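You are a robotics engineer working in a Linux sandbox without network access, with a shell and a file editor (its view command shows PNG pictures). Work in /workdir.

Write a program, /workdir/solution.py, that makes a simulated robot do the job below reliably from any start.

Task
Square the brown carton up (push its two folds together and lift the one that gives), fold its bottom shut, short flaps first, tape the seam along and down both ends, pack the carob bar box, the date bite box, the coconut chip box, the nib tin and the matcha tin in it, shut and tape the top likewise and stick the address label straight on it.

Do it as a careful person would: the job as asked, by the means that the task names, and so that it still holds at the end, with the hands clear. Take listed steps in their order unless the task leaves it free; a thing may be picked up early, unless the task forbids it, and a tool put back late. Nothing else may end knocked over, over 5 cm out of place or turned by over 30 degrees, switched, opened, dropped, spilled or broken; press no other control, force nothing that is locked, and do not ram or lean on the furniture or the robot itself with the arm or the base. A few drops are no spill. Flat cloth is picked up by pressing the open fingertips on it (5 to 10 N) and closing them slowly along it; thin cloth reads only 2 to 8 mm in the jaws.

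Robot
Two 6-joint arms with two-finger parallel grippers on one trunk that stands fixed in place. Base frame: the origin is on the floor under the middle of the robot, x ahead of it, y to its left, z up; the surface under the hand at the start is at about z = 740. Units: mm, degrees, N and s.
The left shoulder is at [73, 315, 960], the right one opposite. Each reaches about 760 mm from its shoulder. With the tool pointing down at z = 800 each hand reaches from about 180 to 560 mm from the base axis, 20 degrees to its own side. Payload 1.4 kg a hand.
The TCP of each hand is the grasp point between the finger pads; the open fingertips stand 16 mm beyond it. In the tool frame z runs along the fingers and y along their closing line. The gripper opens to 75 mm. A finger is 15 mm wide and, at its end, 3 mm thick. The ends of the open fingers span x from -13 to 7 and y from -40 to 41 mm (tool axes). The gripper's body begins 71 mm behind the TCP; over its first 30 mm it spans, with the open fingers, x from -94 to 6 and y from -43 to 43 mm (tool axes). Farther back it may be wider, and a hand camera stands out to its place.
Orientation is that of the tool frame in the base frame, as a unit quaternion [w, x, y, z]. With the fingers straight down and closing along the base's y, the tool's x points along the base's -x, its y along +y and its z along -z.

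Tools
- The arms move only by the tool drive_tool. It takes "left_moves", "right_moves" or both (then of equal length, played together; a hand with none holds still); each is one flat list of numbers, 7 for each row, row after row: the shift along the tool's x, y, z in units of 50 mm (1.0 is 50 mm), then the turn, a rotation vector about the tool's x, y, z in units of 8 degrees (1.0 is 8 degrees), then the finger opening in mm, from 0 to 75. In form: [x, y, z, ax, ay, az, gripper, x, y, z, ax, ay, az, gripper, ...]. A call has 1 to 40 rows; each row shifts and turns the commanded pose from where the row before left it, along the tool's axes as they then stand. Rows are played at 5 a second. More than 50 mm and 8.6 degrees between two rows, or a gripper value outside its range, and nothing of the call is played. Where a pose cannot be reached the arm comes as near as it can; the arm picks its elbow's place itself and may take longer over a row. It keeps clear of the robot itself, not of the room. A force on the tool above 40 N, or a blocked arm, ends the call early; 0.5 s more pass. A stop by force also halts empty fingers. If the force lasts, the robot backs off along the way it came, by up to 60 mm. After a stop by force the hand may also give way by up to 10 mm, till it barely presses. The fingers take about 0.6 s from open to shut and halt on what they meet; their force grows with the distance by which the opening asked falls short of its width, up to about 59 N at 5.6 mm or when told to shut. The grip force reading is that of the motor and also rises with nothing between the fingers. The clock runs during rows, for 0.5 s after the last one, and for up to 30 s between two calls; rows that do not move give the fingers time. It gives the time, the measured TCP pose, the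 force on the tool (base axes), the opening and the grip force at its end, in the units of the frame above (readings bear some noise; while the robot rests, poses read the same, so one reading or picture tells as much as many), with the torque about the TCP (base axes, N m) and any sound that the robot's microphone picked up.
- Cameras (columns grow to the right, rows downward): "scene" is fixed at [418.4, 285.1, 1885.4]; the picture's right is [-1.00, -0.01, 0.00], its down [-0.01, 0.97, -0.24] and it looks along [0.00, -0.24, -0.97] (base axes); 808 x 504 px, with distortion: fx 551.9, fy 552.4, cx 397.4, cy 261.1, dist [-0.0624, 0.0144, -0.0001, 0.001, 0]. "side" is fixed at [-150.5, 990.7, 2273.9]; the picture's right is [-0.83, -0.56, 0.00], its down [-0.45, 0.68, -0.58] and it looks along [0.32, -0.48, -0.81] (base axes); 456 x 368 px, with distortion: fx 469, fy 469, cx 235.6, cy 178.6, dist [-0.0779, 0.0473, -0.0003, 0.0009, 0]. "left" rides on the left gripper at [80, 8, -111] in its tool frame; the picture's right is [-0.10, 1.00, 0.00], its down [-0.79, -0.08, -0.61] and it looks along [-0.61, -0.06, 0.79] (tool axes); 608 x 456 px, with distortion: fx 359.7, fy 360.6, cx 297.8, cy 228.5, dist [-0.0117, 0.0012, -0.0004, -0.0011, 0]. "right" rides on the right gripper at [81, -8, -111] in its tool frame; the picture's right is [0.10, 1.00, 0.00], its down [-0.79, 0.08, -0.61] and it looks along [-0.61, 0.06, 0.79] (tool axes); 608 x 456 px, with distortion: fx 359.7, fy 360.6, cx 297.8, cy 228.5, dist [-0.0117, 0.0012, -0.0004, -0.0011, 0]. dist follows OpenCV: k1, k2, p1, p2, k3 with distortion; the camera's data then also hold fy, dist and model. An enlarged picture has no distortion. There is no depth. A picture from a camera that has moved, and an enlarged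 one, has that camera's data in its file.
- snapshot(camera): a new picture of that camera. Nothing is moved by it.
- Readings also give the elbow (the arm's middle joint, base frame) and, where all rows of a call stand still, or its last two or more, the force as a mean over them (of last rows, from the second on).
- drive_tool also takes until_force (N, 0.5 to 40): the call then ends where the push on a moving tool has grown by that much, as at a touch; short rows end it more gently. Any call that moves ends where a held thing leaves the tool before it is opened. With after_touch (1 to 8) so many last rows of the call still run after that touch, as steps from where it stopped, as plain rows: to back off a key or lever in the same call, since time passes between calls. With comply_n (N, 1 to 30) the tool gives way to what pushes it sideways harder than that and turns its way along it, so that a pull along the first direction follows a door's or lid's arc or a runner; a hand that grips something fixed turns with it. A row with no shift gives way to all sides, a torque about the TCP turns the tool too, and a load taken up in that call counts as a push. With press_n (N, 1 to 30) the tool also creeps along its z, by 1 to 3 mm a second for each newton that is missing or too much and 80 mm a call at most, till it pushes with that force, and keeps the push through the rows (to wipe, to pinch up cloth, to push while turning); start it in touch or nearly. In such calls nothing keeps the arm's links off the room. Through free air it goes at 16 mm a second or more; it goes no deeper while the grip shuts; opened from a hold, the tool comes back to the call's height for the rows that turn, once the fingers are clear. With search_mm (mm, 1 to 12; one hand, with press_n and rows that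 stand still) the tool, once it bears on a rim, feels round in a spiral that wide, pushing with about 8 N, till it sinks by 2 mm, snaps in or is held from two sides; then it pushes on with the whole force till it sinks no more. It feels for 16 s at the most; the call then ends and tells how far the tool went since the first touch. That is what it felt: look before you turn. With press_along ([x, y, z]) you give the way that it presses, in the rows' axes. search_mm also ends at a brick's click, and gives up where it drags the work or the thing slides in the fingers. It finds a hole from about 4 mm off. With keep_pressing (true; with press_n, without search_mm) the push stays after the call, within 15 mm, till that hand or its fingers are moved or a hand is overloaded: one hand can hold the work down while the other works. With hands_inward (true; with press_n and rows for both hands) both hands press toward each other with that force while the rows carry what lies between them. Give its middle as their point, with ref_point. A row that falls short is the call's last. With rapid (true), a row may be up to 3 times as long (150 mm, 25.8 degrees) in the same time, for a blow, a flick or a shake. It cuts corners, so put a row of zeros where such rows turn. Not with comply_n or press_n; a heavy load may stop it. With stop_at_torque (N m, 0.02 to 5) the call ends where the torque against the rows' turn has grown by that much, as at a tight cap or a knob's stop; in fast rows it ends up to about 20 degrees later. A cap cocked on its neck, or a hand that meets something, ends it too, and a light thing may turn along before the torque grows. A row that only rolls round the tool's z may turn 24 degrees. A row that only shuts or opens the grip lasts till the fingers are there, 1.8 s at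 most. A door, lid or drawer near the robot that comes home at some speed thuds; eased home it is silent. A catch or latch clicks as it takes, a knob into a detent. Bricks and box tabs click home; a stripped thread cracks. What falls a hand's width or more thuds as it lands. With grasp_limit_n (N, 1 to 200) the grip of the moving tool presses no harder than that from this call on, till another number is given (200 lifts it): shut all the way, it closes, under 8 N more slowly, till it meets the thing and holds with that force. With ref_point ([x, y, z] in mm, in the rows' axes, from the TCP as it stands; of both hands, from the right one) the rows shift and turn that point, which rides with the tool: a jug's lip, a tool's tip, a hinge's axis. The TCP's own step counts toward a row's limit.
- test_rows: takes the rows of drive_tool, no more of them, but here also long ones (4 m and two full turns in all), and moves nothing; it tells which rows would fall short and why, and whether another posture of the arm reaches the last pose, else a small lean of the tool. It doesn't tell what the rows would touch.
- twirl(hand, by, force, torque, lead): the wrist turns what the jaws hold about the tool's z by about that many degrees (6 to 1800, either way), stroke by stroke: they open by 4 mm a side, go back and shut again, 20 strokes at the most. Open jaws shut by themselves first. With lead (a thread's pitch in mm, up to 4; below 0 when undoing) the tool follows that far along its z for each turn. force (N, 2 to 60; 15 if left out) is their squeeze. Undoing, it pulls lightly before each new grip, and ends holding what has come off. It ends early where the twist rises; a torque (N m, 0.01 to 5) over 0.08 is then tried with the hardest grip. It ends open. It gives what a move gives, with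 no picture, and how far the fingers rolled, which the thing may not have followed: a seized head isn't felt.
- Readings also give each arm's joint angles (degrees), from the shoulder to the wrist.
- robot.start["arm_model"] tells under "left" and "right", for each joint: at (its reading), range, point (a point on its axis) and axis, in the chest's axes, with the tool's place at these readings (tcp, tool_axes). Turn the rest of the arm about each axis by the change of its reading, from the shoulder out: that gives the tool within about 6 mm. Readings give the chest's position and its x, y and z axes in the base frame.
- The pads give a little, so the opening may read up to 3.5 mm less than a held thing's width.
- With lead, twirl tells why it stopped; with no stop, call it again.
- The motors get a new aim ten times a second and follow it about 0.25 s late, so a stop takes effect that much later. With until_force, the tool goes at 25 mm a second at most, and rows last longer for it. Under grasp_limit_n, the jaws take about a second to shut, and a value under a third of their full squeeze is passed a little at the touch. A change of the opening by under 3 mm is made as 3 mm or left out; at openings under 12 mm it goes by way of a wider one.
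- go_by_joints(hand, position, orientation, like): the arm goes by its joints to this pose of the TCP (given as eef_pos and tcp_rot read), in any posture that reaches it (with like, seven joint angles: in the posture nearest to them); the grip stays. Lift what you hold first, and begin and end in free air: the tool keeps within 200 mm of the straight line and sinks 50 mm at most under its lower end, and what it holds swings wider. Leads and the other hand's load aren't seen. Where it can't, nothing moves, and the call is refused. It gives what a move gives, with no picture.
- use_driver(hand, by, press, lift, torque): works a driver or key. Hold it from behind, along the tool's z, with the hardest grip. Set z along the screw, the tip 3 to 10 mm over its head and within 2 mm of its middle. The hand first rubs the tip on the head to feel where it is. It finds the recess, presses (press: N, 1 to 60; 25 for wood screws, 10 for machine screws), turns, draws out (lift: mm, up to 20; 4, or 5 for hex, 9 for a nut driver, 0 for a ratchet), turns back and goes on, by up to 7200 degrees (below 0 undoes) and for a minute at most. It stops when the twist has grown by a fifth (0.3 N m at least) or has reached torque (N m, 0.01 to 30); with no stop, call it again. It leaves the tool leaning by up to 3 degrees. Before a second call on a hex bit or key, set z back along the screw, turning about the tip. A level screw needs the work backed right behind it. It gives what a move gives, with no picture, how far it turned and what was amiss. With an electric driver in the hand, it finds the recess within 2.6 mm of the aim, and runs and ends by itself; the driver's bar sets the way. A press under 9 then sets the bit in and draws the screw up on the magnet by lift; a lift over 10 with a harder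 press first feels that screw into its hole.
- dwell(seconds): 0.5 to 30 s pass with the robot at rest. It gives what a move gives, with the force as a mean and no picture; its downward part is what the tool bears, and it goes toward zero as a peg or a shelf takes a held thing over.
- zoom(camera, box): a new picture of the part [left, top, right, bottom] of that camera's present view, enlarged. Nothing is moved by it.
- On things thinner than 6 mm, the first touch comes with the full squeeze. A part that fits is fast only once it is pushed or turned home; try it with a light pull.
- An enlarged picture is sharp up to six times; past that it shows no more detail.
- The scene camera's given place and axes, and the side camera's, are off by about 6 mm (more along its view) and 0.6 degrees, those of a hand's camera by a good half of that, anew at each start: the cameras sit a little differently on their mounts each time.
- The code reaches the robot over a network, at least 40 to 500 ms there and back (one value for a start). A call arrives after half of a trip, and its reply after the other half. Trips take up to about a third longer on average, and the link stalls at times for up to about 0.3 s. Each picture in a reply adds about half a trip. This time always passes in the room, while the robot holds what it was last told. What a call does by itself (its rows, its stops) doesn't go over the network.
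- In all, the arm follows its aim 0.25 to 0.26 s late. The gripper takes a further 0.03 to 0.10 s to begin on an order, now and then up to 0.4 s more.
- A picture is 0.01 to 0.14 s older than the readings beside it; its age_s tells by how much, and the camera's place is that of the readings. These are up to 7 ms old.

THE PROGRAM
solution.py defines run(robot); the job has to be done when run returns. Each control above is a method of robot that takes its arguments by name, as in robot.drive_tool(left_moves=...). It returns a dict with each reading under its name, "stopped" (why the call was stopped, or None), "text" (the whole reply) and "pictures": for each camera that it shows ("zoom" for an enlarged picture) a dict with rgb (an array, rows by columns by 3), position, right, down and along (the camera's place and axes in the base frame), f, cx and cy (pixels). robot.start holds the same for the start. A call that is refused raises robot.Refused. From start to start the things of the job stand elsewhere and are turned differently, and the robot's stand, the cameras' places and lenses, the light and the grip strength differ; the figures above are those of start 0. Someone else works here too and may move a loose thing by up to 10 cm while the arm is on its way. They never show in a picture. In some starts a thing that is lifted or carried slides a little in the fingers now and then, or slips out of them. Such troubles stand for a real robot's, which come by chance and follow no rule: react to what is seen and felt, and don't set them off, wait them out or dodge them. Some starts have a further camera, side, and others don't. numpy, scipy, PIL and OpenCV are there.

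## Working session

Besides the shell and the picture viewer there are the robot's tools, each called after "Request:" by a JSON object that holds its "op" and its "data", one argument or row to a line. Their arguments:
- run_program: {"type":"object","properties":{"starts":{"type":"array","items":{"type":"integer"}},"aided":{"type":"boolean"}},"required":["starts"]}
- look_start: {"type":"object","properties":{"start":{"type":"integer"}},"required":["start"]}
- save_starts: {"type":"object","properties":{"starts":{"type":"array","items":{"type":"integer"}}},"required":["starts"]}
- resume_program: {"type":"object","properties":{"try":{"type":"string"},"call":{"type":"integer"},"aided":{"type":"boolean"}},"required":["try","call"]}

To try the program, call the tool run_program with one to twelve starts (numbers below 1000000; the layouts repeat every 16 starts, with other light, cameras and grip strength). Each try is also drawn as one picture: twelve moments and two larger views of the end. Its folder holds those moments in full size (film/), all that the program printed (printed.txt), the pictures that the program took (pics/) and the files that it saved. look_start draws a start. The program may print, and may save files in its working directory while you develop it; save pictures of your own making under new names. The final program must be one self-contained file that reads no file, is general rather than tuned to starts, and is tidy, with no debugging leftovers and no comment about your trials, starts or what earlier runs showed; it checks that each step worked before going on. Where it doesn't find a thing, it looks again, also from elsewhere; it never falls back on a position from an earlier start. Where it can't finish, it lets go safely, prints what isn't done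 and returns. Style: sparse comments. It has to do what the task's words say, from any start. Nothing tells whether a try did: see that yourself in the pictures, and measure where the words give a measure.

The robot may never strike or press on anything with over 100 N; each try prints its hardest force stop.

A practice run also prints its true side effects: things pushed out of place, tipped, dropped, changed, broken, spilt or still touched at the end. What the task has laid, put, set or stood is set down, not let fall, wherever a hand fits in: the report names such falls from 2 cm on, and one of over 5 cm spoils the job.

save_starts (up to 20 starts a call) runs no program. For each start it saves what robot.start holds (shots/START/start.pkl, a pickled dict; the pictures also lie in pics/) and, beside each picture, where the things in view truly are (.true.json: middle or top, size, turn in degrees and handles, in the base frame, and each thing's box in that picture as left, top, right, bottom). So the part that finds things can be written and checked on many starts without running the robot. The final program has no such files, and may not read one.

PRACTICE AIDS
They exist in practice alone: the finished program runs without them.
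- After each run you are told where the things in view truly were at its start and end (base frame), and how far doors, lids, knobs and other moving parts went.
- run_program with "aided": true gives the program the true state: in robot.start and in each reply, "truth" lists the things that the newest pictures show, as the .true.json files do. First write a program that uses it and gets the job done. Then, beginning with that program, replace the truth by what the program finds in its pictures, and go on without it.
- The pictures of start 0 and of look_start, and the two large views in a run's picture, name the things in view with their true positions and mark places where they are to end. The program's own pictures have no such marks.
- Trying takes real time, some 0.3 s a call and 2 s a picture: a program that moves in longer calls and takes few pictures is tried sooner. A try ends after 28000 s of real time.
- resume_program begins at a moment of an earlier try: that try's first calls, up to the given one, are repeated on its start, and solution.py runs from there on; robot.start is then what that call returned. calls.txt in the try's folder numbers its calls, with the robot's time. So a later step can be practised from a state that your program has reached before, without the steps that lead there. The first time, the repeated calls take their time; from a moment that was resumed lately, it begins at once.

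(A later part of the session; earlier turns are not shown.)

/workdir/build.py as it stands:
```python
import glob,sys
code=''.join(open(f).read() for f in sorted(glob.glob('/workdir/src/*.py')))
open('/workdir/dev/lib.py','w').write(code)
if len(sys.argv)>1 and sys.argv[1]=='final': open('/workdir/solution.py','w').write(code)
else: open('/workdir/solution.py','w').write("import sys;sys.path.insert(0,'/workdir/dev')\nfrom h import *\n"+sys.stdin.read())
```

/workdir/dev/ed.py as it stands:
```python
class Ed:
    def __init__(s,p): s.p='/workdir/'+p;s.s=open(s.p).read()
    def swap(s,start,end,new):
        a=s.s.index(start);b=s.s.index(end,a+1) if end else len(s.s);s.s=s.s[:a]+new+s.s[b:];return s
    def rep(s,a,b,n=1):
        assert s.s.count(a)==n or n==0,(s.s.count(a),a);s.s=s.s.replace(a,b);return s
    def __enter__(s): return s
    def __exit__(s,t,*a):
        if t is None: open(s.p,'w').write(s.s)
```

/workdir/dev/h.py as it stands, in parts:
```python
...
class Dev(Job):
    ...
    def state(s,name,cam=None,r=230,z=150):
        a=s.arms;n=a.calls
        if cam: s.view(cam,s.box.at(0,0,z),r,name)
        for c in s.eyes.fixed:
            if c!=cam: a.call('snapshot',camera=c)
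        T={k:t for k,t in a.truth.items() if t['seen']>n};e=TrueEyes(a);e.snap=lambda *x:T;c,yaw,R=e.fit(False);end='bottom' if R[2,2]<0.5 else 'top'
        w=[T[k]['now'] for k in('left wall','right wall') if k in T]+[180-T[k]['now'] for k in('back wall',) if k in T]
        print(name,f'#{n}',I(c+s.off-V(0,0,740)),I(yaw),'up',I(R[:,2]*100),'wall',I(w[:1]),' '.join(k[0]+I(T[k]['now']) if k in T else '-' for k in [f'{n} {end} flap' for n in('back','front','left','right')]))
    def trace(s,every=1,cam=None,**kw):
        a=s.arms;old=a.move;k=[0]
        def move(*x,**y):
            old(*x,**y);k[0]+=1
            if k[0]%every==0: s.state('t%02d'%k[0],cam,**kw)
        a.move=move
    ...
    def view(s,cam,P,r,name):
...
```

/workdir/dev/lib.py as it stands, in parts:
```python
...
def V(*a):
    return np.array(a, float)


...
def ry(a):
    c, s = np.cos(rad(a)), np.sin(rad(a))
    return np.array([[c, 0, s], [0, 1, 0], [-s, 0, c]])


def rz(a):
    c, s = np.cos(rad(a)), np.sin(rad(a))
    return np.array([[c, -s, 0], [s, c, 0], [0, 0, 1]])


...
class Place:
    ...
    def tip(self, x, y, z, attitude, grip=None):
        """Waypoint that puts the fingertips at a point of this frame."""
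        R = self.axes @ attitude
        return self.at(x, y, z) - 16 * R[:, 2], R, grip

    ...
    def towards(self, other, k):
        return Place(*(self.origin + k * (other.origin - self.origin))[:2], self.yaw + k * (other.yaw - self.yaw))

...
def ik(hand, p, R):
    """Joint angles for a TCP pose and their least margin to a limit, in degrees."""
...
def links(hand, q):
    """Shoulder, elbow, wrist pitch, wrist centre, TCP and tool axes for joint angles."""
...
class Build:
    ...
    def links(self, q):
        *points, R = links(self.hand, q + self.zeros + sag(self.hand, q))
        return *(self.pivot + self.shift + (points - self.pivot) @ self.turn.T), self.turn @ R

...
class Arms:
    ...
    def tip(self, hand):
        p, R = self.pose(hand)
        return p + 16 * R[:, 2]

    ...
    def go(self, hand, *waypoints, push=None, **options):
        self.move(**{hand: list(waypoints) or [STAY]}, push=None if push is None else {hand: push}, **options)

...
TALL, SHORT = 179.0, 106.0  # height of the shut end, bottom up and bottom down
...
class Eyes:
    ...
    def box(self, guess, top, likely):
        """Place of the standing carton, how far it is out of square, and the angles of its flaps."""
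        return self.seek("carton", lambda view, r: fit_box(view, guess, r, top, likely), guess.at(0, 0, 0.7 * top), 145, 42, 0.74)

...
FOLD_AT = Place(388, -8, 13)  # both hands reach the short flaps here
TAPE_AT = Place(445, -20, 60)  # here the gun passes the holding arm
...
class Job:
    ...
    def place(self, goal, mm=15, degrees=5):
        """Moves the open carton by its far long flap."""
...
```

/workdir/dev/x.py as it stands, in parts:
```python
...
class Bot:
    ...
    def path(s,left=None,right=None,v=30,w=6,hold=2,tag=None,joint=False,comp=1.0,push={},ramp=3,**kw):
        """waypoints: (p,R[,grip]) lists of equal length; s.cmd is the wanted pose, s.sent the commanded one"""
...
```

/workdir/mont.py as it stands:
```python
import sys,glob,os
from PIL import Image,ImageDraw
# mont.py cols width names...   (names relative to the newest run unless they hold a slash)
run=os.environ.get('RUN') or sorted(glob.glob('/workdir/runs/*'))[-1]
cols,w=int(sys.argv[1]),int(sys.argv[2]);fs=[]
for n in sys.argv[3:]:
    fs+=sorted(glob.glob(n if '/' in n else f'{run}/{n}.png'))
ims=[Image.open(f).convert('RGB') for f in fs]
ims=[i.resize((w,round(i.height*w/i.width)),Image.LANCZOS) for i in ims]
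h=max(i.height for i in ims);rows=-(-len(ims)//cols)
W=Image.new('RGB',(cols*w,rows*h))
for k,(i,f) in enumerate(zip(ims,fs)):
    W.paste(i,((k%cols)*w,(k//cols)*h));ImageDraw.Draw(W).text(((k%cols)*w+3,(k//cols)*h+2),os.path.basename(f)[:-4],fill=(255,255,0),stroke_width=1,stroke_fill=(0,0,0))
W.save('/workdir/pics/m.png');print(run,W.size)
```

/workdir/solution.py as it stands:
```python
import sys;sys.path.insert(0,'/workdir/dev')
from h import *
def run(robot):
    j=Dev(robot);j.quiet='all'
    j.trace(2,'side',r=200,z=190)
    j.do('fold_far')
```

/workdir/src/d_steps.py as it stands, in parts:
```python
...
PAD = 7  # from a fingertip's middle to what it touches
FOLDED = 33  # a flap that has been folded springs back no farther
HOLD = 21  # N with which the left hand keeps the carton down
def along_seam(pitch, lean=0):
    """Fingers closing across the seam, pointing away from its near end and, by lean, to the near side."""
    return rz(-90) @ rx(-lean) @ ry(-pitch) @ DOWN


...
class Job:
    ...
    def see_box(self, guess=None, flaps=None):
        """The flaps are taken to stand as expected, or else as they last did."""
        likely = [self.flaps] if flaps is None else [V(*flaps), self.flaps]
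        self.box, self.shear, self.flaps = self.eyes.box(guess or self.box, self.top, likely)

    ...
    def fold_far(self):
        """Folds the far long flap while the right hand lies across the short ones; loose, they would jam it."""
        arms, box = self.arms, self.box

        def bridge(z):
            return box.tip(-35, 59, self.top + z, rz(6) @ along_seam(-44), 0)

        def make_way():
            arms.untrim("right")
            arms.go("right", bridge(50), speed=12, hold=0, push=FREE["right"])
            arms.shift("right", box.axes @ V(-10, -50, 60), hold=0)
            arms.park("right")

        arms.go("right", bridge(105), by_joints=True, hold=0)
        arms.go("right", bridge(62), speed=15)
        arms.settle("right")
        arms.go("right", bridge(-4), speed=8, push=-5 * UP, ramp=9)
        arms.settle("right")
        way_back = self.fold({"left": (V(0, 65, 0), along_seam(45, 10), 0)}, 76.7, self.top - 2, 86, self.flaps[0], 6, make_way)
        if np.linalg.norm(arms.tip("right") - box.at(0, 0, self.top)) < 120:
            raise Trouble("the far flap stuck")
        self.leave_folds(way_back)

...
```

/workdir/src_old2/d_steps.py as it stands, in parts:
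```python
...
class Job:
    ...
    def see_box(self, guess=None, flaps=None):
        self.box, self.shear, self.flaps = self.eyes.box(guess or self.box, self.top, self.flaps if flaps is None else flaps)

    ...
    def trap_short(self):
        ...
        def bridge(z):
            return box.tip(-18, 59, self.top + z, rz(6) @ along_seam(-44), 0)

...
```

Request:
{"op": "resume_program", "data": {
  "try": "107_start9",
  "call": 150,
  "aided": true
}}

```text
start 9: the program ran to its end; ended at 343 s after 49 calls; force stops 0; side effects: none; picture: runs/109_start9/film.png
truly, at the start (base frame, mm): brown carton middle [396.0, -24.0, 742.0], turned -99.0 degrees; carob bar box middle [319.0, 270.0, 764.0], turned -92.0 degrees; brown carton inside top [352.0, -18.0, 818.0], turned -99.0 degrees; date bite box middle [399.0, 267.0, 766.0], turned -92.0 degrees; coconut chip box middle [474.0, 265.0, 766.0], turned -92.0 degrees; nib tin middle [547.0, 308.0, 767.0], turned -92.0 degrees; matcha tin middle [544.0, 218.0, 767.0], turned -92.0 degrees; address label middle [749.0, -386.0, 815.0], turned -64.0 degrees; brown carton front bottom flap middle [308.0, -11.0, 742.0], turned to 0.0 degrees (shut 90.0, open 0.0); brown carton left bottom flap middle [317.0, 23.0, 748.0], turned to 0.0 degrees (shut 90.0, open 0.0); brown carton back bottom flap middle [285.0, -159.0, 751.0], turned to 0.0 degrees (shut 90.0, open 0.0); brown carton left wall middle [401.0, 10.0, 748.0], turned to 2.0 degrees (shut 90.0, open 0.0); brown carton back wall middle [373.0, -172.0, 751.0], turned to 178.0 degrees (shut 90.0, open 0.0); brown carton front top flap middle [484.0, -38.0, 742.0], turned to 0.0 degrees (shut 90.0, open 0.0); brown carton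 left top flap middle [485.0, -3.0, 748.0], turned to 0.0 degrees (shut 90.0, open 0.0); brown carton back top flap middle [461.0, -186.0, 751.0], turned to 0.0 degrees (shut 90.0, open 0.0)
truly, at the end (base frame, mm): brown carton middle [264.0, -83.0, 866.0], turned -51.0 degrees; carob bar box middle [319.0, 270.0, 764.0], turned -92.0 degrees; brown carton inside top [324.0, -35.0, 911.0], turned -51.0 degrees; date bite box middle [399.0, 267.0, 766.0], turned -92.0 degrees; coconut chip box middle [474.0, 265.0, 766.0], turned -92.0 degrees; nib tin middle [547.0, 308.0, 767.0], turned -92.0 degrees; matcha tin middle [544.0, 218.0, 767.0], turned -92.0 degrees; address label middle [749.0, -386.0, 815.0], turned -64.0 degrees; red tape gun middle [459.0, -457.0, 777.0], turned 39.0 degrees; tape gun board middle [451.0, -445.0, 744.0], turned -77.0 degrees; brown carton front bottom flap middle [263.0, -83.0, 955.0], turned to -1.4 degrees (shut 90.0, open 0.0); brown carton right bottom flap middle [373.0, -94.0, 922.0], turned to 77.4 degrees (shut 90.0, open 0.0); brown carton right wall middle [395.0, -124.0, 866.0], turned to 87.9 degrees (shut 90.0, open 0.0); brown carton right top flap middle [395.0, -124.0, 782.0], turned to -0.0 degrees (shut 90.0, open 0.0); brown carton front top flap middle [264.0, -82.0, 778.0], turned to 1.7 degrees (shut 90.0, open 0.0); snack board middle [429.0, 266.0, 744.0], turned -92.0 degrees
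truly, parts that move: brown carton front bottom flap turns from 90 (shut) to 0 (open) degrees: 0 at the start, -2.6 to 0.6 on the way, -1.4 at the end; brown carton left bottom flap turns from 90 (shut) to 0 (open) degrees: 0 at the start, 0 to 109.5 on the way, 63.1 at the end; brown carton back bottom flap turns from 90 (shut) to 0 (open) degrees: 0 at the start, 0 to 15.4 on the way, 2.6 at the end; brown carton left wall turns from 90 (shut) to 0 (open) degrees: 2 at the start, 2 to 89.5 on the way, 87.9 at the end; brown carton back wall turns from 90 (shut) to 0 (open) degrees: 178 at the start, 90.5 to 178 on the way, 92.1 at the end; brown carton front top flap turns from 90 (shut) to 0 (open) degrees: 0 at the start, 0 to 1.7 on the way, 1.7 at the end; brown carton left top flap turns from 90 (shut) to 0 (open) degrees: 0 at the start, 0 to 0.8 on the way, 0.8 at the end; brown carton back top flap turns from 90 (shut) to 0 (open) degrees: 0 at the start, -0.4 to 0 on the way, -0.4 at the end
resumed at 150 err 0.0
t02 #152 388,-10,126 13 up 0,0,-100 wall 89 b1 f1 l55 r57
t04 #157 385,-6,125 12 up 0,1,-100 wall 88 b1 f-3 l100 r114
t06 #161 385,-5,125 12 up 0,1,-100 wall 88 b1 f-2 l103 r117
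t08 #165 385,-5,125 12 up 0,1,-100 wall 88 b1 f-2 l103 r118
t10 #169 385,-6,125 12 up -1,1,-100 wall 88 b5 f-2 l104 r118
t12 #173 384,-6,125 13 up 0,1,-100 wall 87 b9 f-2 l105 r118
t14 #177 384,-7,125 13 up 0,1,-100 wall 87 b12 f-2 l105 r118
t16 #181 380,-12,126 16 up 0,1,-100 wall 87 b15 f-2 l107 r117
t18 #185 347,-35,126 35 up 0,0,-100 wall 88 b3 f-1 l63 r82
t20 #189 346,-36,126 36 up 0,0,-100 wall 88 b3 f-1 l63 r81
t22 #194 340,-39,126 38 up 0,0,-100 wall 88 b3 f-1 l63 r77
```

```bash
cd /workdir && cat runs/109_start9/log.txt | cut -c1-120; python mont.py 3 420 t06 t10 t14 t16 t18 t22
```

```text
#171 fold 16 5 4,0
#172 ## the right forearm leant on something, up to 5 N
#172 fold 19 8 5,0
#173 ## the right forearm leant on something, up to 6 N
#175 fold 22 13 7,0
#176 ## the right forearm leant on something, up to 5 N
#176 fold 27 16 8,0
#179 fold 30 19 10,0
#180 ## the right forearm leant on something, up to 4 N
#180 fold 33 28 11,1
#183 fold 42 32 12,2
#184 ## the right forearm leant on something, up to 5 N
#184 fold 46 45 12,2
#193 fold 59 87 5,-4
== fold_far done #199 t342
/workdir/runs/109_start9 (1260, 688)
```

View /workdir/pics/m.png

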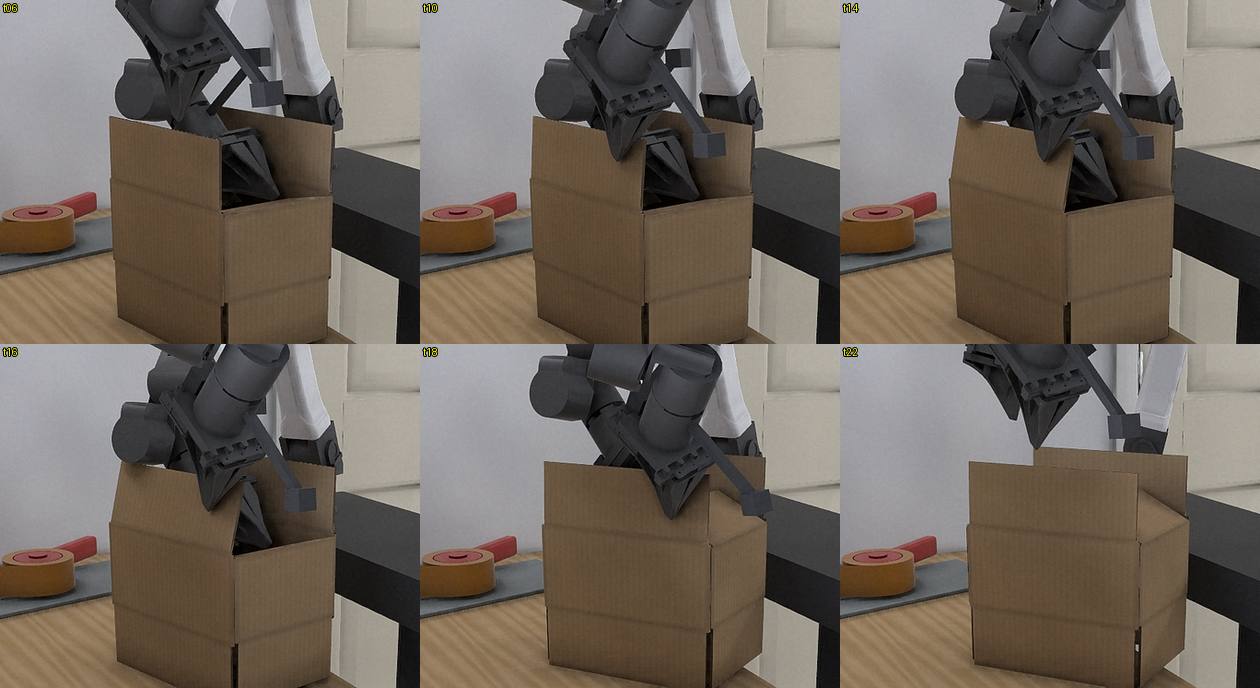

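```bash
cd /workdir && python - <<'E'
import sys;sys.path.insert(0,'dev')
from ed import Ed
with Ed('src/d_steps.py') as e:
    e.rep("box.tip(-35, 59, self.top + z, rz(6) @ along_seam(-44), 0)","box.tip(-14, 59, self.top + z, ry(-14) @ rz(6) @ along_seam(-38), 0)")
    e.rep('arms.go("right", bridge(-4), speed=8','arms.go("right", bridge(3), speed=8')
E
python build.py <<'E'
def run(robot):
    j=Dev(robot);j.quiet='all'
    j.trace(2,'side',r=200,z=190)
    j.do('fold_far')
E
```

```text
(no output)
```

Request:
{"op": "resume_program", "data": {
  "try": "107_start9",
  "call": 150,
  "aided": true
}}

```text
start 9: the program ran to its end; ended at 343 s after 49 calls; force stops 0; side effects: none; picture: runs/110_start9/film.png
truly, at the start (base frame, mm): brown carton middle [396.0, -24.0, 742.0], turned -99.0 degrees; carob bar box middle [319.0, 270.0, 764.0], turned -92.0 degrees; brown carton inside top [352.0, -18.0, 818.0], turned -99.0 degrees; date bite box middle [399.0, 267.0, 766.0], turned -92.0 degrees; coconut chip box middle [474.0, 265.0, 766.0], turned -92.0 degrees; nib tin middle [547.0, 308.0, 767.0], turned -92.0 degrees; matcha tin middle [544.0, 218.0, 767.0], turned -92.0 degrees; address label middle [749.0, -386.0, 815.0], turned -64.0 degrees; brown carton front bottom flap middle [308.0, -11.0, 742.0], turned to 0.0 degrees (shut 90.0, open 0.0); brown carton left bottom flap middle [317.0, 23.0, 748.0], turned to 0.0 degrees (shut 90.0, open 0.0); brown carton back bottom flap middle [285.0, -159.0, 751.0], turned to 0.0 degrees (shut 90.0, open 0.0); brown carton left wall middle [401.0, 10.0, 748.0], turned to 2.0 degrees (shut 90.0, open 0.0); brown carton back wall middle [373.0, -172.0, 751.0], turned to 178.0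 degrees (shut 90.0, open 0.0); brown carton front top flap middle [484.0, -38.0, 742.0], turned to 0.0 degrees (shut 90.0, open 0.0); brown carton left top flap middle [485.0, -3.0, 748.0], turned to 0.0 degrees (shut 90.0, open 0.0); brown carton back top flap middle [461.0, -186.0, 751.0], turned to 0.0 degrees (shut 90.0, open 0.0)
truly, at the end (base frame, mm): brown carton middle [263.0, -73.0, 866.0], turned -56.0 degrees; carob bar box middle [319.0, 270.0, 764.0], turned -92.0 degrees; brown carton inside top [326.0, -29.0, 911.0], turned -56.0 degrees; date bite box middle [399.0, 267.0, 766.0], turned -92.0 degrees; coconut chip box middle [474.0, 265.0, 766.0], turned -92.0 degrees; nib tin middle [547.0, 308.0, 767.0], turned -92.0 degrees; matcha tin middle [544.0, 218.0, 767.0], turned -92.0 degrees; address label middle [749.0, -386.0, 815.0], turned -64.0 degrees; red tape gun middle [459.0, -457.0, 777.0], turned 39.0 degrees; tape gun board middle [451.0, -445.0, 744.0], turned -77.0 degrees; brown carton front bottom flap middle [263.0, -72.0, 955.0], turned to 0.2 degrees (shut 90.0, open 0.0); brown carton right bottom flap middle [372.0, -95.0, 930.0], turned to 64.3 degrees (shut 90.0, open 0.0); brown carton right wall middle [391.0, -123.0, 866.0], turned to 88.1 degrees (shut 90.0, open 0.0); brown carton right top flap middle [391.0, -124.0, 782.0], turned to -0.0 degrees (shut 90.0, open 0.0); brown carton front top flap middle [264.0, -72.0, 778.0], turned to 1.7 degrees (shut 90.0, open 0.0); snack board middle [429.0, 266.0, 744.0], turned -92.0 degrees
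truly, parts that move: brown carton front bottom flap turns from 90 (shut) to 0 (open) degrees: 0 at the start, 0 to 0.6 on the way, 0.2 at the end; brown carton left bottom flap turns from 90 (shut) to 0 (open) degrees: 0 at the start, 0 to 104.8 on the way, 59.7 at the end; brown carton back bottom flap turns from 90 (shut) to 0 (open) degrees: 0 at the start, 0 to 16.6 on the way, 2.2 at the end; brown carton left wall turns from 90 (shut) to 0 (open) degrees: 2 at the start, 2 to 89.5 on the way, 88.1 at the end; brown carton back wall turns from 90 (shut) to 0 (open) degrees: 178 at the start, 90.5 to 178 on the way, 91.9 at the end; brown carton front top flap turns from 90 (shut) to 0 (open) degrees: 0 at the start, 0 to 3.5 on the way, 1.7 at the end; brown carton left top flap turns from 90 (shut) to 0 (open) degrees: 0 at the start, 0 to 0.8 on the way, 0.8 at the end; brown carton back top flap turns from 90 (shut) to 0 (open) degrees: 0 at the start, -0.4 to 1.3 on the way, -0.4 at the end
resumed at 150 err 0.0
t02 #152 388,-10,126 13 up 0,0,-100 wall 90 b1 f1 l55 r57
t04 #157 387,-7,126 13 up 0,1,-100 wall 89 b1 f0 l97 r99
t06 #161 387,-7,126 13 up 0,1,-100 wall 89 b1 f0 l97 r99
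t08 #165 387,-7,126 13 up 0,1,-100 wall 89 b1 f0 l98 r99
t10 #169 386,-8,126 13 up 0,1,-100 wall 89 b8 f0 l101 r103
t12 #173 382,-11,126 13 up 0,1,-100 wall 87 b11 f0 l103 r104
t14 #177 381,-12,126 13 up 0,0,-100 wall 87 b16 f0 l103 r104
t16 #181 374,-19,125 17 up 0,1,-100 wall 87 b15 f0 l105 r104
t18 #185 351,-30,126 31 up 0,0,-100 wall 88 b3 f0 l60 r67
t20 #190 342,-33,126 33 up 0,0,-100 wall 88 b2 f0 l60 r64
t22 #194 343,-33,126 34 up 0,0,-100 wall 88 b2 f0 l60 r64
```

```bash
cd /workdir && cat runs/110_start9/log.txt | cut -c1-120; python mont.py 2 600 t08 t10 t14 t16
```

```text
#171 fold 16 11 2,0
#172 fold 25 15 4,0
#175 fold 29 18 6,0
#176 fold 32 21 7,0
#179 fold 35 25 9,1
#180 fold 39 35 9,1
#183 fold 49 43 10,2
#192 fold 57 83 4,-2
#193 fold 92 106 1,-2
== fold_far done #199 t343
/workdir/runs/110_start9 (1200, 982)
```

View /workdir/pics/m.png

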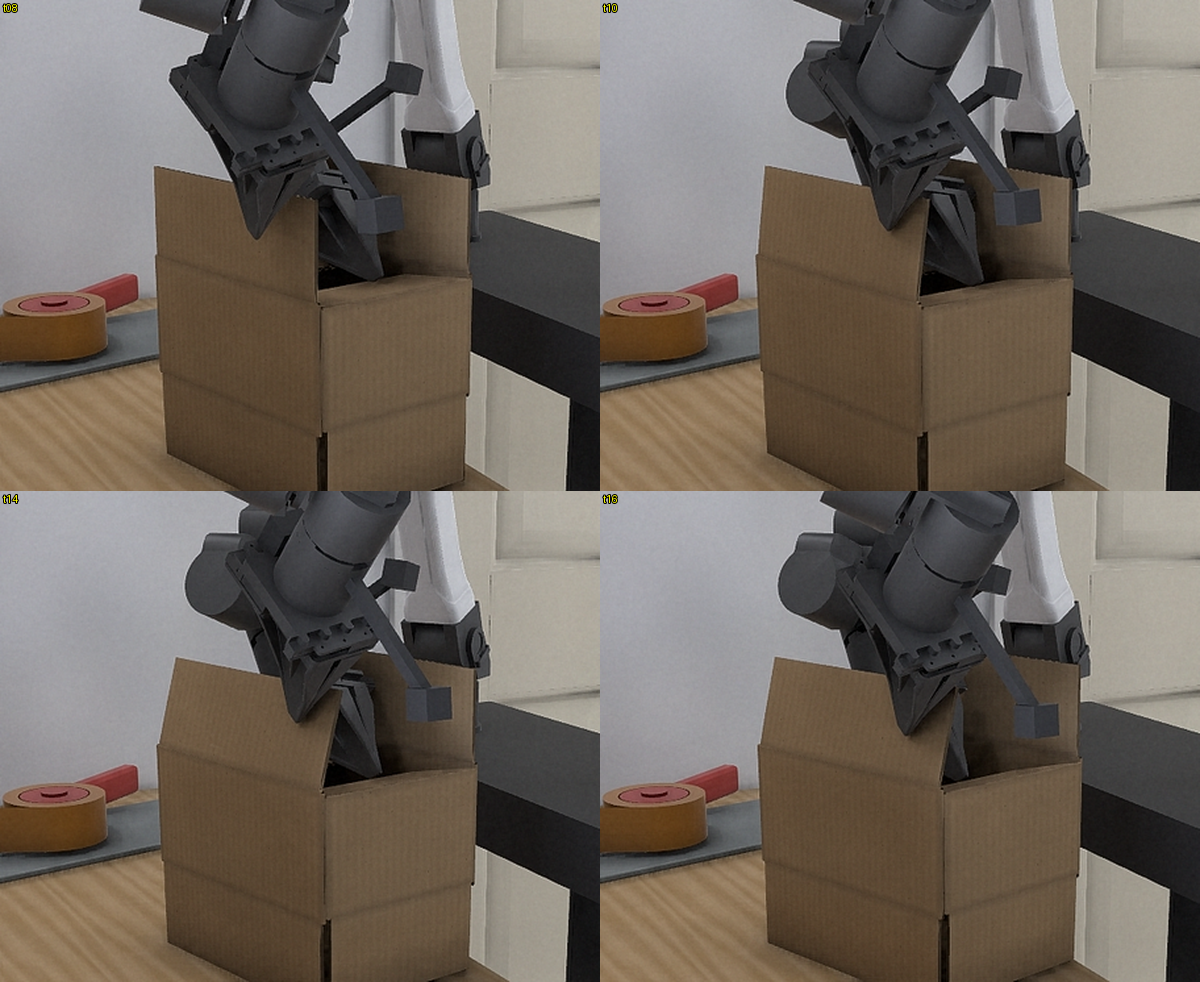

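```bash
cd /workdir && python build.py <<'E'
def run(robot):
    j=Dev(robot);j.quiet='all'
    j.state('a','side',r=170,z=200);j.state('b','scene',r=170,z=200);j.view('right',None,0,'c');j.view('left',None,0,'d')
E
```

```text
(no output)
```

Request:
{"op": "resume_program", "data": {
  "try": "107_start9",
  "call": 176,
  "aided": true
}}

```text
start 9: the program ran to its end; ended at 364 s after 8 calls; force stops 0; side effects: parcel back bottom is still touched; parcel front bottom is still touched; picture: runs/111_start9/film.png
truly, at the start (base frame, mm): brown carton middle [396.0, -24.0, 742.0], turned -99.0 degrees; carob bar box middle [319.0, 270.0, 764.0], turned -92.0 degrees; brown carton inside top [352.0, -18.0, 818.0], turned -99.0 degrees; date bite box middle [399.0, 267.0, 766.0], turned -92.0 degrees; coconut chip box middle [474.0, 265.0, 766.0], turned -92.0 degrees; nib tin middle [547.0, 308.0, 767.0], turned -92.0 degrees; matcha tin middle [544.0, 218.0, 767.0], turned -92.0 degrees; address label middle [749.0, -386.0, 815.0], turned -64.0 degrees; brown carton front bottom flap middle [308.0, -11.0, 742.0], turned to 0.0 degrees (shut 90.0, open 0.0); brown carton left bottom flap middle [317.0, 23.0, 748.0], turned to 0.0 degrees (shut 90.0, open 0.0); brown carton back bottom flap middle [285.0, -159.0, 751.0], turned to 0.0 degrees (shut 90.0, open 0.0); brown carton left wall middle [401.0, 10.0, 748.0], turned to 2.0 degrees (shut 90.0, open 0.0); brown carton back wall middle [373.0, -172.0, 751.0], turned to 178.0 degrees (shut 90.0, open 0.0); brown carton front top flap middle [484.0, -38.0, 742.0], turned to 0.0 degrees (shut 90.0, open 0.0); brown carton left top flap middle [485.0, -3.0, 748.0], turned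 to 0.0 degrees (shut 90.0, open 0.0); brown carton back top flap middle [461.0, -186.0, 751.0], turned to 0.0 degrees (shut 90.0, open 0.0)
truly, at the end (base frame, mm): brown carton middle [387.0, -80.0, 867.0], turned -28.0 degrees; carob bar box middle [319.0, 270.0, 764.0], turned -92.0 degrees; brown carton inside top [423.0, -12.0, 911.0], turned -28.0 degrees; date bite box middle [399.0, 267.0, 766.0], turned -92.0 degrees; coconut chip box middle [474.0, 265.0, 766.0], turned -92.0 degrees; nib tin middle [547.0, 308.0, 767.0], turned -92.0 degrees; matcha tin middle [544.0, 218.0, 767.0], turned -92.0 degrees; address label middle [749.0, -386.0, 815.0], turned -64.0 degrees; brown carton front bottom flap middle [387.0, -80.0, 955.0], turned to -0.4 degrees (shut 90.0, open 0.0); brown carton left bottom flap middle [361.0, 20.0, 916.0], turned to 85.6 degrees (shut 90.0, open 0.0); brown carton back bottom flap middle [451.0, 25.0, 939.0], turned to 55.1 degrees (shut 90.0, open 0.0); brown carton left wall middle [328.0, 39.0, 866.0], turned to 87.4 degrees (shut 90.0, open 0.0); brown carton back wall middle [466.0, 53.0, 867.0], turned to 92.6 degrees (shut 90.0, open 0.0); brown carton right bottom flap middle [492.0, -47.0, 914.0], turned to 88.8 degrees (shut 90.0, open 0.0); brown carton left top flap middle [328.0, 39.0, 782.0], turned to 0.8 degrees (shut 90.0, open 0.0); brown carton right wall middle [525.0, -66.0, 867.0], turned to 87.4 degrees (shut 90.0, open 0.0)
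truly, parts that move: brown carton front bottom flap turns from 90 (shut) to 0 (open) degrees: 0 at the start, -0.8 to 0.6 on the way, -0.4 at the end; brown carton left bottom flap turns from 90 (shut) to 0 (open) degrees: 0 at the start, 0 to 103.5 on the way, 85.6 at the end; brown carton back bottom flap turns from 90 (shut) to 0 (open) degrees: 0 at the start, 0 to 55.1 on the way, 55.1 at the end; brown carton left wall turns from 90 (shut) to 0 (open) degrees: 2 at the start, 2 to 89.5 on the way, 87.4 at the end; brown carton back wall turns from 90 (shut) to 0 (open) degrees: 178 at the start, 90.5 to 178 on the way, 92.6 at the end; brown carton front top flap turns from 90 (shut) to 0 (open) degrees: 0 at the start, -0.1 to 0.3 on the way, 0.3 at the end; brown carton left top flap turns from 90 (shut) to 0 (open) degrees: 0 at the start, 0 to 0.8 on the way, 0.8 at the end; brown carton back top flap turns from 90 (shut) to 0 (open) degrees: 0 at the start, 0 to 1.5 on the way, 1.4 at the end
resumed at 176 err 0.5
a #176 441,-16,126 61 up 0,0,-100 wall 87 b55 f0 l86 r89
b #179 441,-16,126 61 up 0,0,-100 wall 87 b55 f0 l86 r89
```

```bash
cd /workdir && python mont.py 2 640 a b c d
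```

```text
/workdir/runs/111_start9 (1280, 1048)
```

View /workdir/pics/m.png

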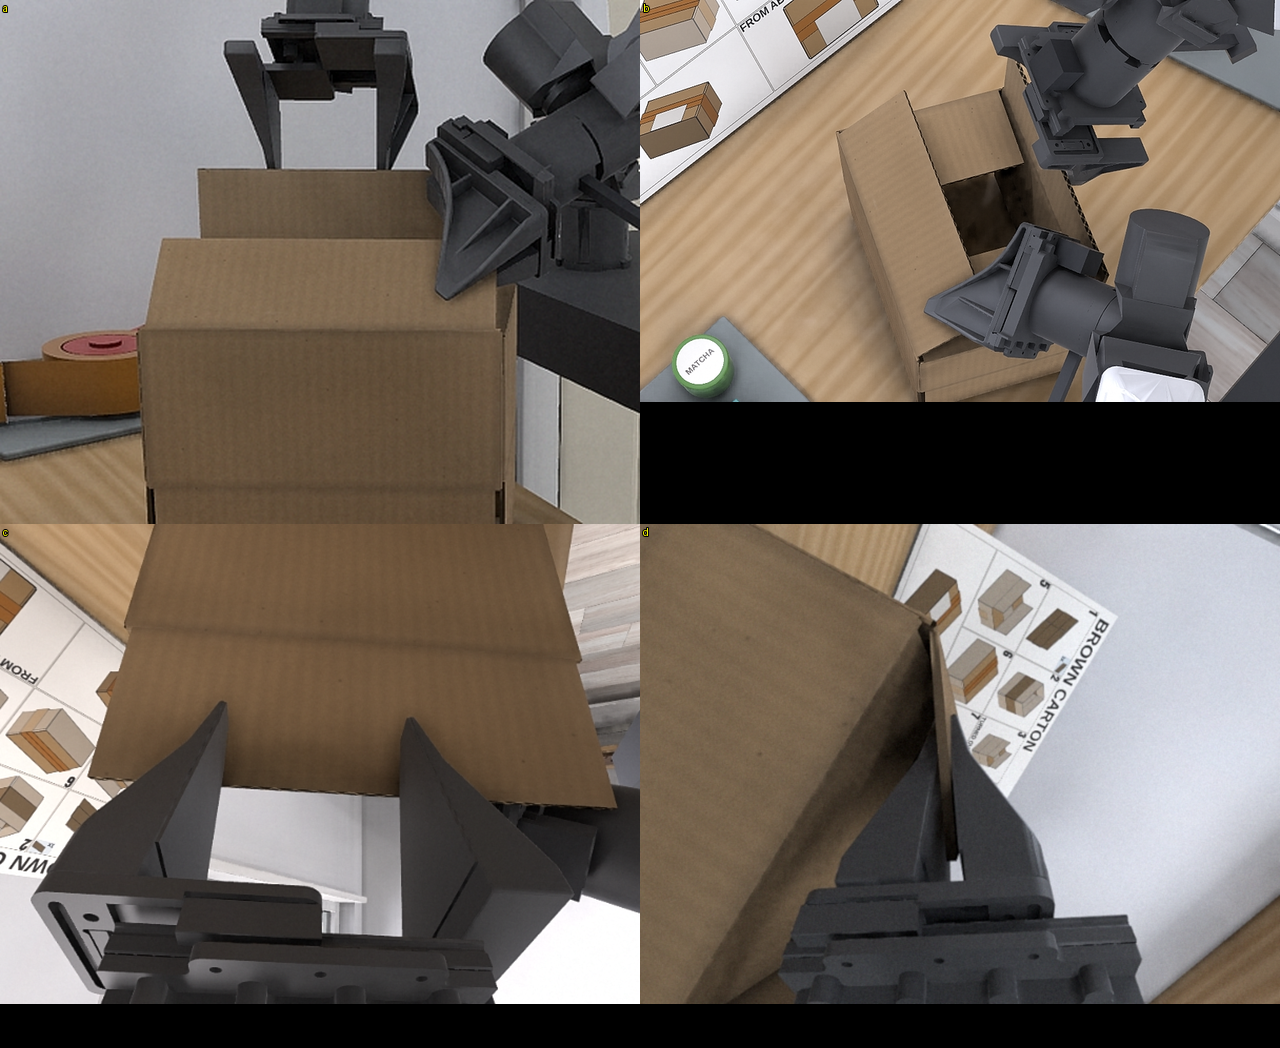

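```bash
cd /workdir && cat > /tmp/r.py <<'E'
import sys;sys.path.insert(0,'/workdir/dev')
from lib import *
def pinch(place,top,y,pitch,lean,r): return place.tip(*V(76.7,y,top-2)+ry(-lean)@V(0,0,r),along_seam(pitch,-lean))
for top in (TALL,SHORT):
 for pitch in (48,55,60,65,72,80):
  o=[]
  for pl,leans in((FOLD_AT,(0,28,45,56)),(FOLD_AT.towards(TAPE_AT,.5),(56,)),(TAPE_AT,(56,45,16))):
    o.append([int(ik('left',*pinch(pl,top,90,pitch,L,34)[:2])[1]) for L in leans])
  q=ik('left',*pinch(TAPE_AT,top,90,pitch,56,34)[:2])[0];c=links('left',q)
  print(top,pitch,o,q.round(),'w',c[3].round(),'c',c[2].round(),'cam',(c[4]+c[5]@V(80,8,-111)).round())
E
python /tmp/r.py
```

```text
179.0 48 [[47, 46, 31, 22], [28], [30, 39, 51]] [ 59.  13. 125.  -4. 148. -24.] w [ 235.    9. 1023.] c [ 208.   54. 1074.] cam [255. 127. 957.]
179.0 55 [[40, 42, 28, 20], [22], [33, 41, 42]] [ 59.  10. 135. -21. 144. -33.] w [ 226.   28. 1015.] c [ 193.   81. 1055.] cam [261. 141. 947.]
179.0 60 [[35, 40, 26, 19], [18], [34, 35, 37]] [ 58.   9. 140. -33. 141. -39.] w [ 220.   42. 1008.] c [ 185.   99. 1041.] cam [266. 150. 939.]
179.0 65 [[31, 37, 25, 18], [15], [29, 30, 31]] [ 57.   8. 146. -44. 137. -44.] w [ 216.   56. 1001.] c [ 178.  115. 1027.] cam [272. 159. 932.]
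179.0 72 [[25, 34, 24, 18], [12], [23, 23, 24]] [ 56.   9. 152. -58. 130. -49.] w [212.  76. 991.] c [ 172.  136. 1008.] cam [283. 170. 922.]
179.0 80 [[19, 26, 24, 20], [10], [14, 17, 17]] [ 53.  13. 158. -74. 121. -53.] w [211.  99. 978.] c [167. 158. 986.] cam [297. 181. 911.]
106.0 48 [[47, 37, 23, 16], [22], [30, 39, 40]] [ 59.  25. 131. -21. 148. -24.] w [235.   9. 950.] c [ 208.   54. 1001.] cam [255. 127. 884.]
106.0 55 [[40, 33, 21, 15], [17], [33, 35, 33]] [ 59.  25. 139. -40. 144. -33.] w [226.  28. 942.] c [193.  81. 982.] cam [261. 141. 874.]
106.0 60 [[35, 31, 20, 14], [12], [30, 29, 27]] [ 58.  26. 144. -53. 141. -39.] w [220.  42. 935.] c [185.  99. 968.] cam [266. 150. 866.]
106.0 65 [[31, 30, 20, 9], [3], [22, 25, 23]] [ 57.  28. 148. -66. 137. -44.] w [216.  56. 928.] c [178. 115. 954.] cam [272. 159. 859.]
106.0 72 [[25, 29, 19, 3], [-8], [6, 14, 17]] [ 56.  32. 153. -82. 130. -49.] w [212.  76. 918.] c [172. 136. 935.] cam [283. 170. 849.]
106.0 80 [[19, 25, 8, -3], [-20], [-11, -5, 5]] [ 53.  39. 157. -99. 121. -53.] w [211.  99. 905.] c [167. 158. 913.] cam [297. 181. 838.]
```

```bash
cd /workdir && cp src_old2/d_steps.py src/d_steps.py && python - <<'E'
import sys;sys.path.insert(0,'dev')
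from ed import Ed
with Ed('src/d_steps.py') as e:
    e.rep('''        self.box, self.shear, self.flaps = self.eyes.box(guess or self.box, self.top, self.flaps if flaps is None else flaps)''',
'''        """The flaps are taken to stand as expected, or else as they last did."""
        likely = [self.flaps] if flaps is None else [V(*flaps), self.flaps]
        self.box, self.shear, self.flaps = self.eyes.box(guess or self.box, self.top, likely)''')
    e.rep("box.tip(-18, 59, self.top + z, rz(6) @ along_seam(-44), 0)","box.tip(-14, 59, self.top + z, ry(-12) @ rz(6) @ along_seam(-39), 0)")
    e.rep('arms.go("right", bridge(-4), speed=8','arms.go("right", bridge(2), speed=8')
    e.rep('70, 48, ','*FLAP_END, ',0)
    e.rep('else (*FLAP_END, self','else (*FLAP_END, self')
    e.rep('FOLDED = 33','FLAP_END = 90, 60  # place and pitch of a pinch that keeps the hand clear of the other flaps\nFOLDED = 33')
E
grep -n "FLAP_END" src/d_steps.py; python build.py <<'E'
def run(robot):
    j=Dev(robot);j.quiet='all'
    j.trace(4,'side',r=200,z=190)
    j.do('fold_long')
    j.see_box(flaps=[48,48,88,88])
E
```

```text
15:FLAP_END = 90, 60  # place and pitch of a pinch that keeps the hand clear of the other flaps
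252:        hold = (40, 35, self.flaps[0], 45) if self.flaps[2] < 40 else (*FLAP_END, self.flaps[0], 45)
328:        self.take_flap(*FLAP_END, self.flaps[0], 34)
329:        arms.go("left", *[self.pinch(box, *FLAP_END, lean, 34) for lean in (15, 28)], spin=4)
339:            self.trap_short() if far < FOLDED else self.take_flap(*FLAP_END, far, 34)
340:            arms.go("left", *[self.pinch(self.box, *FLAP_END, lean, 34) for lean in (42, 56)], spin=4)
341:            self.tow(self.tape_at, *FLAP_END, 56, 34)
345:            arms.go("left", *[self.pinch(self.box, *FLAP_END, lean, 34) for lean in (36, 16)], spin=5)
346:            self.leave_flap(*FLAP_END, 16, 34)
```

Request:
{"op": "resume_program", "data": {
  "try": "107_start9",
  "call": 150,
  "aided": true
}}

```text
start 9: the program ran to its end; ended at 402 s after 78 calls; force stops 0; side effects: none; picture: runs/112_start9/film.png
truly, at the start (base frame, mm): brown carton middle [396.0, -24.0, 742.0], turned -99.0 degrees; carob bar box middle [319.0, 270.0, 764.0], turned -92.0 degrees; brown carton inside top [352.0, -18.0, 818.0], turned -99.0 degrees; date bite box middle [399.0, 267.0, 766.0], turned -92.0 degrees; coconut chip box middle [474.0, 265.0, 766.0], turned -92.0 degrees; nib tin middle [547.0, 308.0, 767.0], turned -92.0 degrees; matcha tin middle [544.0, 218.0, 767.0], turned -92.0 degrees; address label middle [749.0, -386.0, 815.0], turned -64.0 degrees; brown carton front bottom flap middle [308.0, -11.0, 742.0], turned to 0.0 degrees (shut 90.0, open 0.0); brown carton left bottom flap middle [317.0, 23.0, 748.0], turned to 0.0 degrees (shut 90.0, open 0.0); brown carton back bottom flap middle [285.0, -159.0, 751.0], turned to 0.0 degrees (shut 90.0, open 0.0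); brown carton left wall middle [401.0, 10.0, 748.0], turned to 2.0 degrees (shut 90.0, open 0.0); brown carton back wall middle [373.0, -172.0, 751.0], turned to 178.0 degrees (shut 90.0, open 0.0); brown carton front top flap middle [484.0, -38.0, 742.0], turned to 0.0 degrees (shut 90.0, open 0.0); brown carton left top flap middle [485.0, -3.0, 748.0], turned to 0.0 degrees (shut 90.0, open 0.0); brown carton back top flap middle [461.0, -186.0, 751.0], turned to 0.0 degrees (shut 90.0, open 0.0)
truly, at the end (base frame, mm): brown carton middle [423.0, -30.0, 866.0], turned -27.0 degrees; carob bar box middle [319.0, 270.0, 764.0], turned -92.0 degrees; brown carton inside top [458.0, 39.0, 911.0], turned -27.0 degrees; date bite box middle [399.0, 267.0, 766.0], turned -92.0 degrees; coconut chip box middle [474.0, 265.0, 766.0], turned -92.0 degrees; nib tin middle [547.0, 308.0, 767.0], turned -92.0 degrees; matcha tin middle [544.0, 218.0, 767.0], turned -92.0 degrees; address label middle [749.0, -386.0, 815.0], turned -64.0 degrees; red tape gun middle [459.0, -457.0, 777.0], turned 39.0 degrees; tape gun board middle [451.0, -445.0, 744.0], turned -77.0 degrees; snack board middle [429.0, 266.0, 744.0], turned -92.0 degrees; brown carton front bottom flap middle [423.0, -29.0, 955.0], turned to 1.2 degrees (shut 90.0, open 0.0)
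truly, parts that move: brown carton front bottom flap turns from 90 (shut) to 0 (open) degrees: 0 at the start, 0 to 15.2 on the way, 1.2 at the end; brown carton left bottom flap turns from 90 (shut) to 0 (open) degrees: 0 at the start, 0 to 99.1 on the way, 81.7 at the end; brown carton back bottom flap turns from 90 (shut) to 0 (open) degrees: 0 at the start, 0 to 58.4 on the way, 30.9 at the end; brown carton left wall turns from 90 (shut) to 0 (open) degrees: 2 at the start, 2 to 89.6 on the way, 88.1 at the end; brown carton back wall turns from 90 (shut) to 0 (open) degrees: 178 at the start, 90.4 to 178 on the way, 91.9 at the end; brown carton front top flap turns from 90 (shut) to 0 (open) degrees: 0 at the start, -1.4 to 3.3 on the way, 1 at the end; brown carton left top flap turns from 90 (shut) to 0 (open) degrees: 0 at the start, 0 to 0.8 on the way, 0.8 at the end; brown carton back top flap turns from 90 (shut) to 0 (open) degrees: 0 at the start, 0 to 1.3 on the way, 1.2 at the end
resumed at 150 err 0.0
t04 #154 387,-8,126 13 up 0,0,-100 wall 89 b1 f1 l98 r101
t08 #161 387,-8,125 13 up 0,1,-100 wall 89 b1 f1 l99 r102
t12 #167 384,-8,127 13 up 1,1,-100 wall 90 b25 f1 l82 r84
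t16 #174 440,-24,126 59 up 0,0,-100 wall 89 b54 f1 l86 r88
t20 #180 440,-22,126 60 up -1,0,-100 wall 88 b55 f2 l86 r88
t24 #186 445,-7,126 63 up 0,0,-100 wall 88 b57 f11 l86 r88
t28 #192 446,-6,126 64 up 0,0,-100 wall 88 b57 f13 l86 r88
t32 #198 467,17,126 66 up 0,0,-100 wall 89 b20 f3 l80 r84
t36 #204 464,21,126 68 up 0,0,-100 wall 89 b21 f4 l80 r84
t40 #210 459,3,126 61 up 0,0,-100 wall 89 b24 f13 l81 r85
t44 #216 455,3,125 61 up 0,0,-100 wall 88 b58 f15 l87 r88
t48 #222 361,-33,128 1 up -1,-1,-100 wall  - f1 - -
```

```bash
cd /workdir && cat runs/112_start9/log.txt | cut -c1-120 | head -40 | paste -sd'|'; python mont.py 2 600 t16 t24 t28 t44; grep -l "fold " runs/0[89]*/log.txt runs/10[0-6]*/log.txt 2>/dev/null | tail -20 | paste -sd' '
```

```text
#164 flap 3|#183 fold 14 11 2,1|#184 fold 25 17 3,2|#185 fold 31 22 4,3|#188 fold 36 26 6,5|#189 fold 40 27 8,6|#190 fold 41 28 10,6|#191 fold 42 29 13,6|#194 fold 43 30 15,6|#195 fold 44 30 17,6|#208 fold 14 -4 5,0|#209 fold 10 0 7,-1|#212 fold 14 4 8,-2|#213 fold 18 7 10,-2|#214 fold 21 11 12,-3|#215 fold 25 17 13,-3|#218 fold 31 26 13,-2|#219 fold 40 69 6,-5|#220 fold 83 108 1,-1|== fold_long done #226 t387|#227 MISSED carton scene 470,27,58 3 30,13,79,92 0.66 err 109,60,57 true - - f1 - -|#228 saw carton scene 474,34,62 -2 32,1,78,91 0.86 err 113,67,62 true - - f1 - -
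/workdir/runs/112_start9 (1200, 982)
runs/080_start9/log.txt runs/081_start9/log.txt runs/090_start9/log.txt runs/091_start9/log.txt runs/094_start9/log.txt runs/099_start12/log.txt runs/099_start4/log.txt runs/101_start9/log.txt runs/103_start0/log.txt runs/103_start6/log.txt runs/104_start0/log.txt runs/105_start0/log.txt runs/106_start0/log.txt
```

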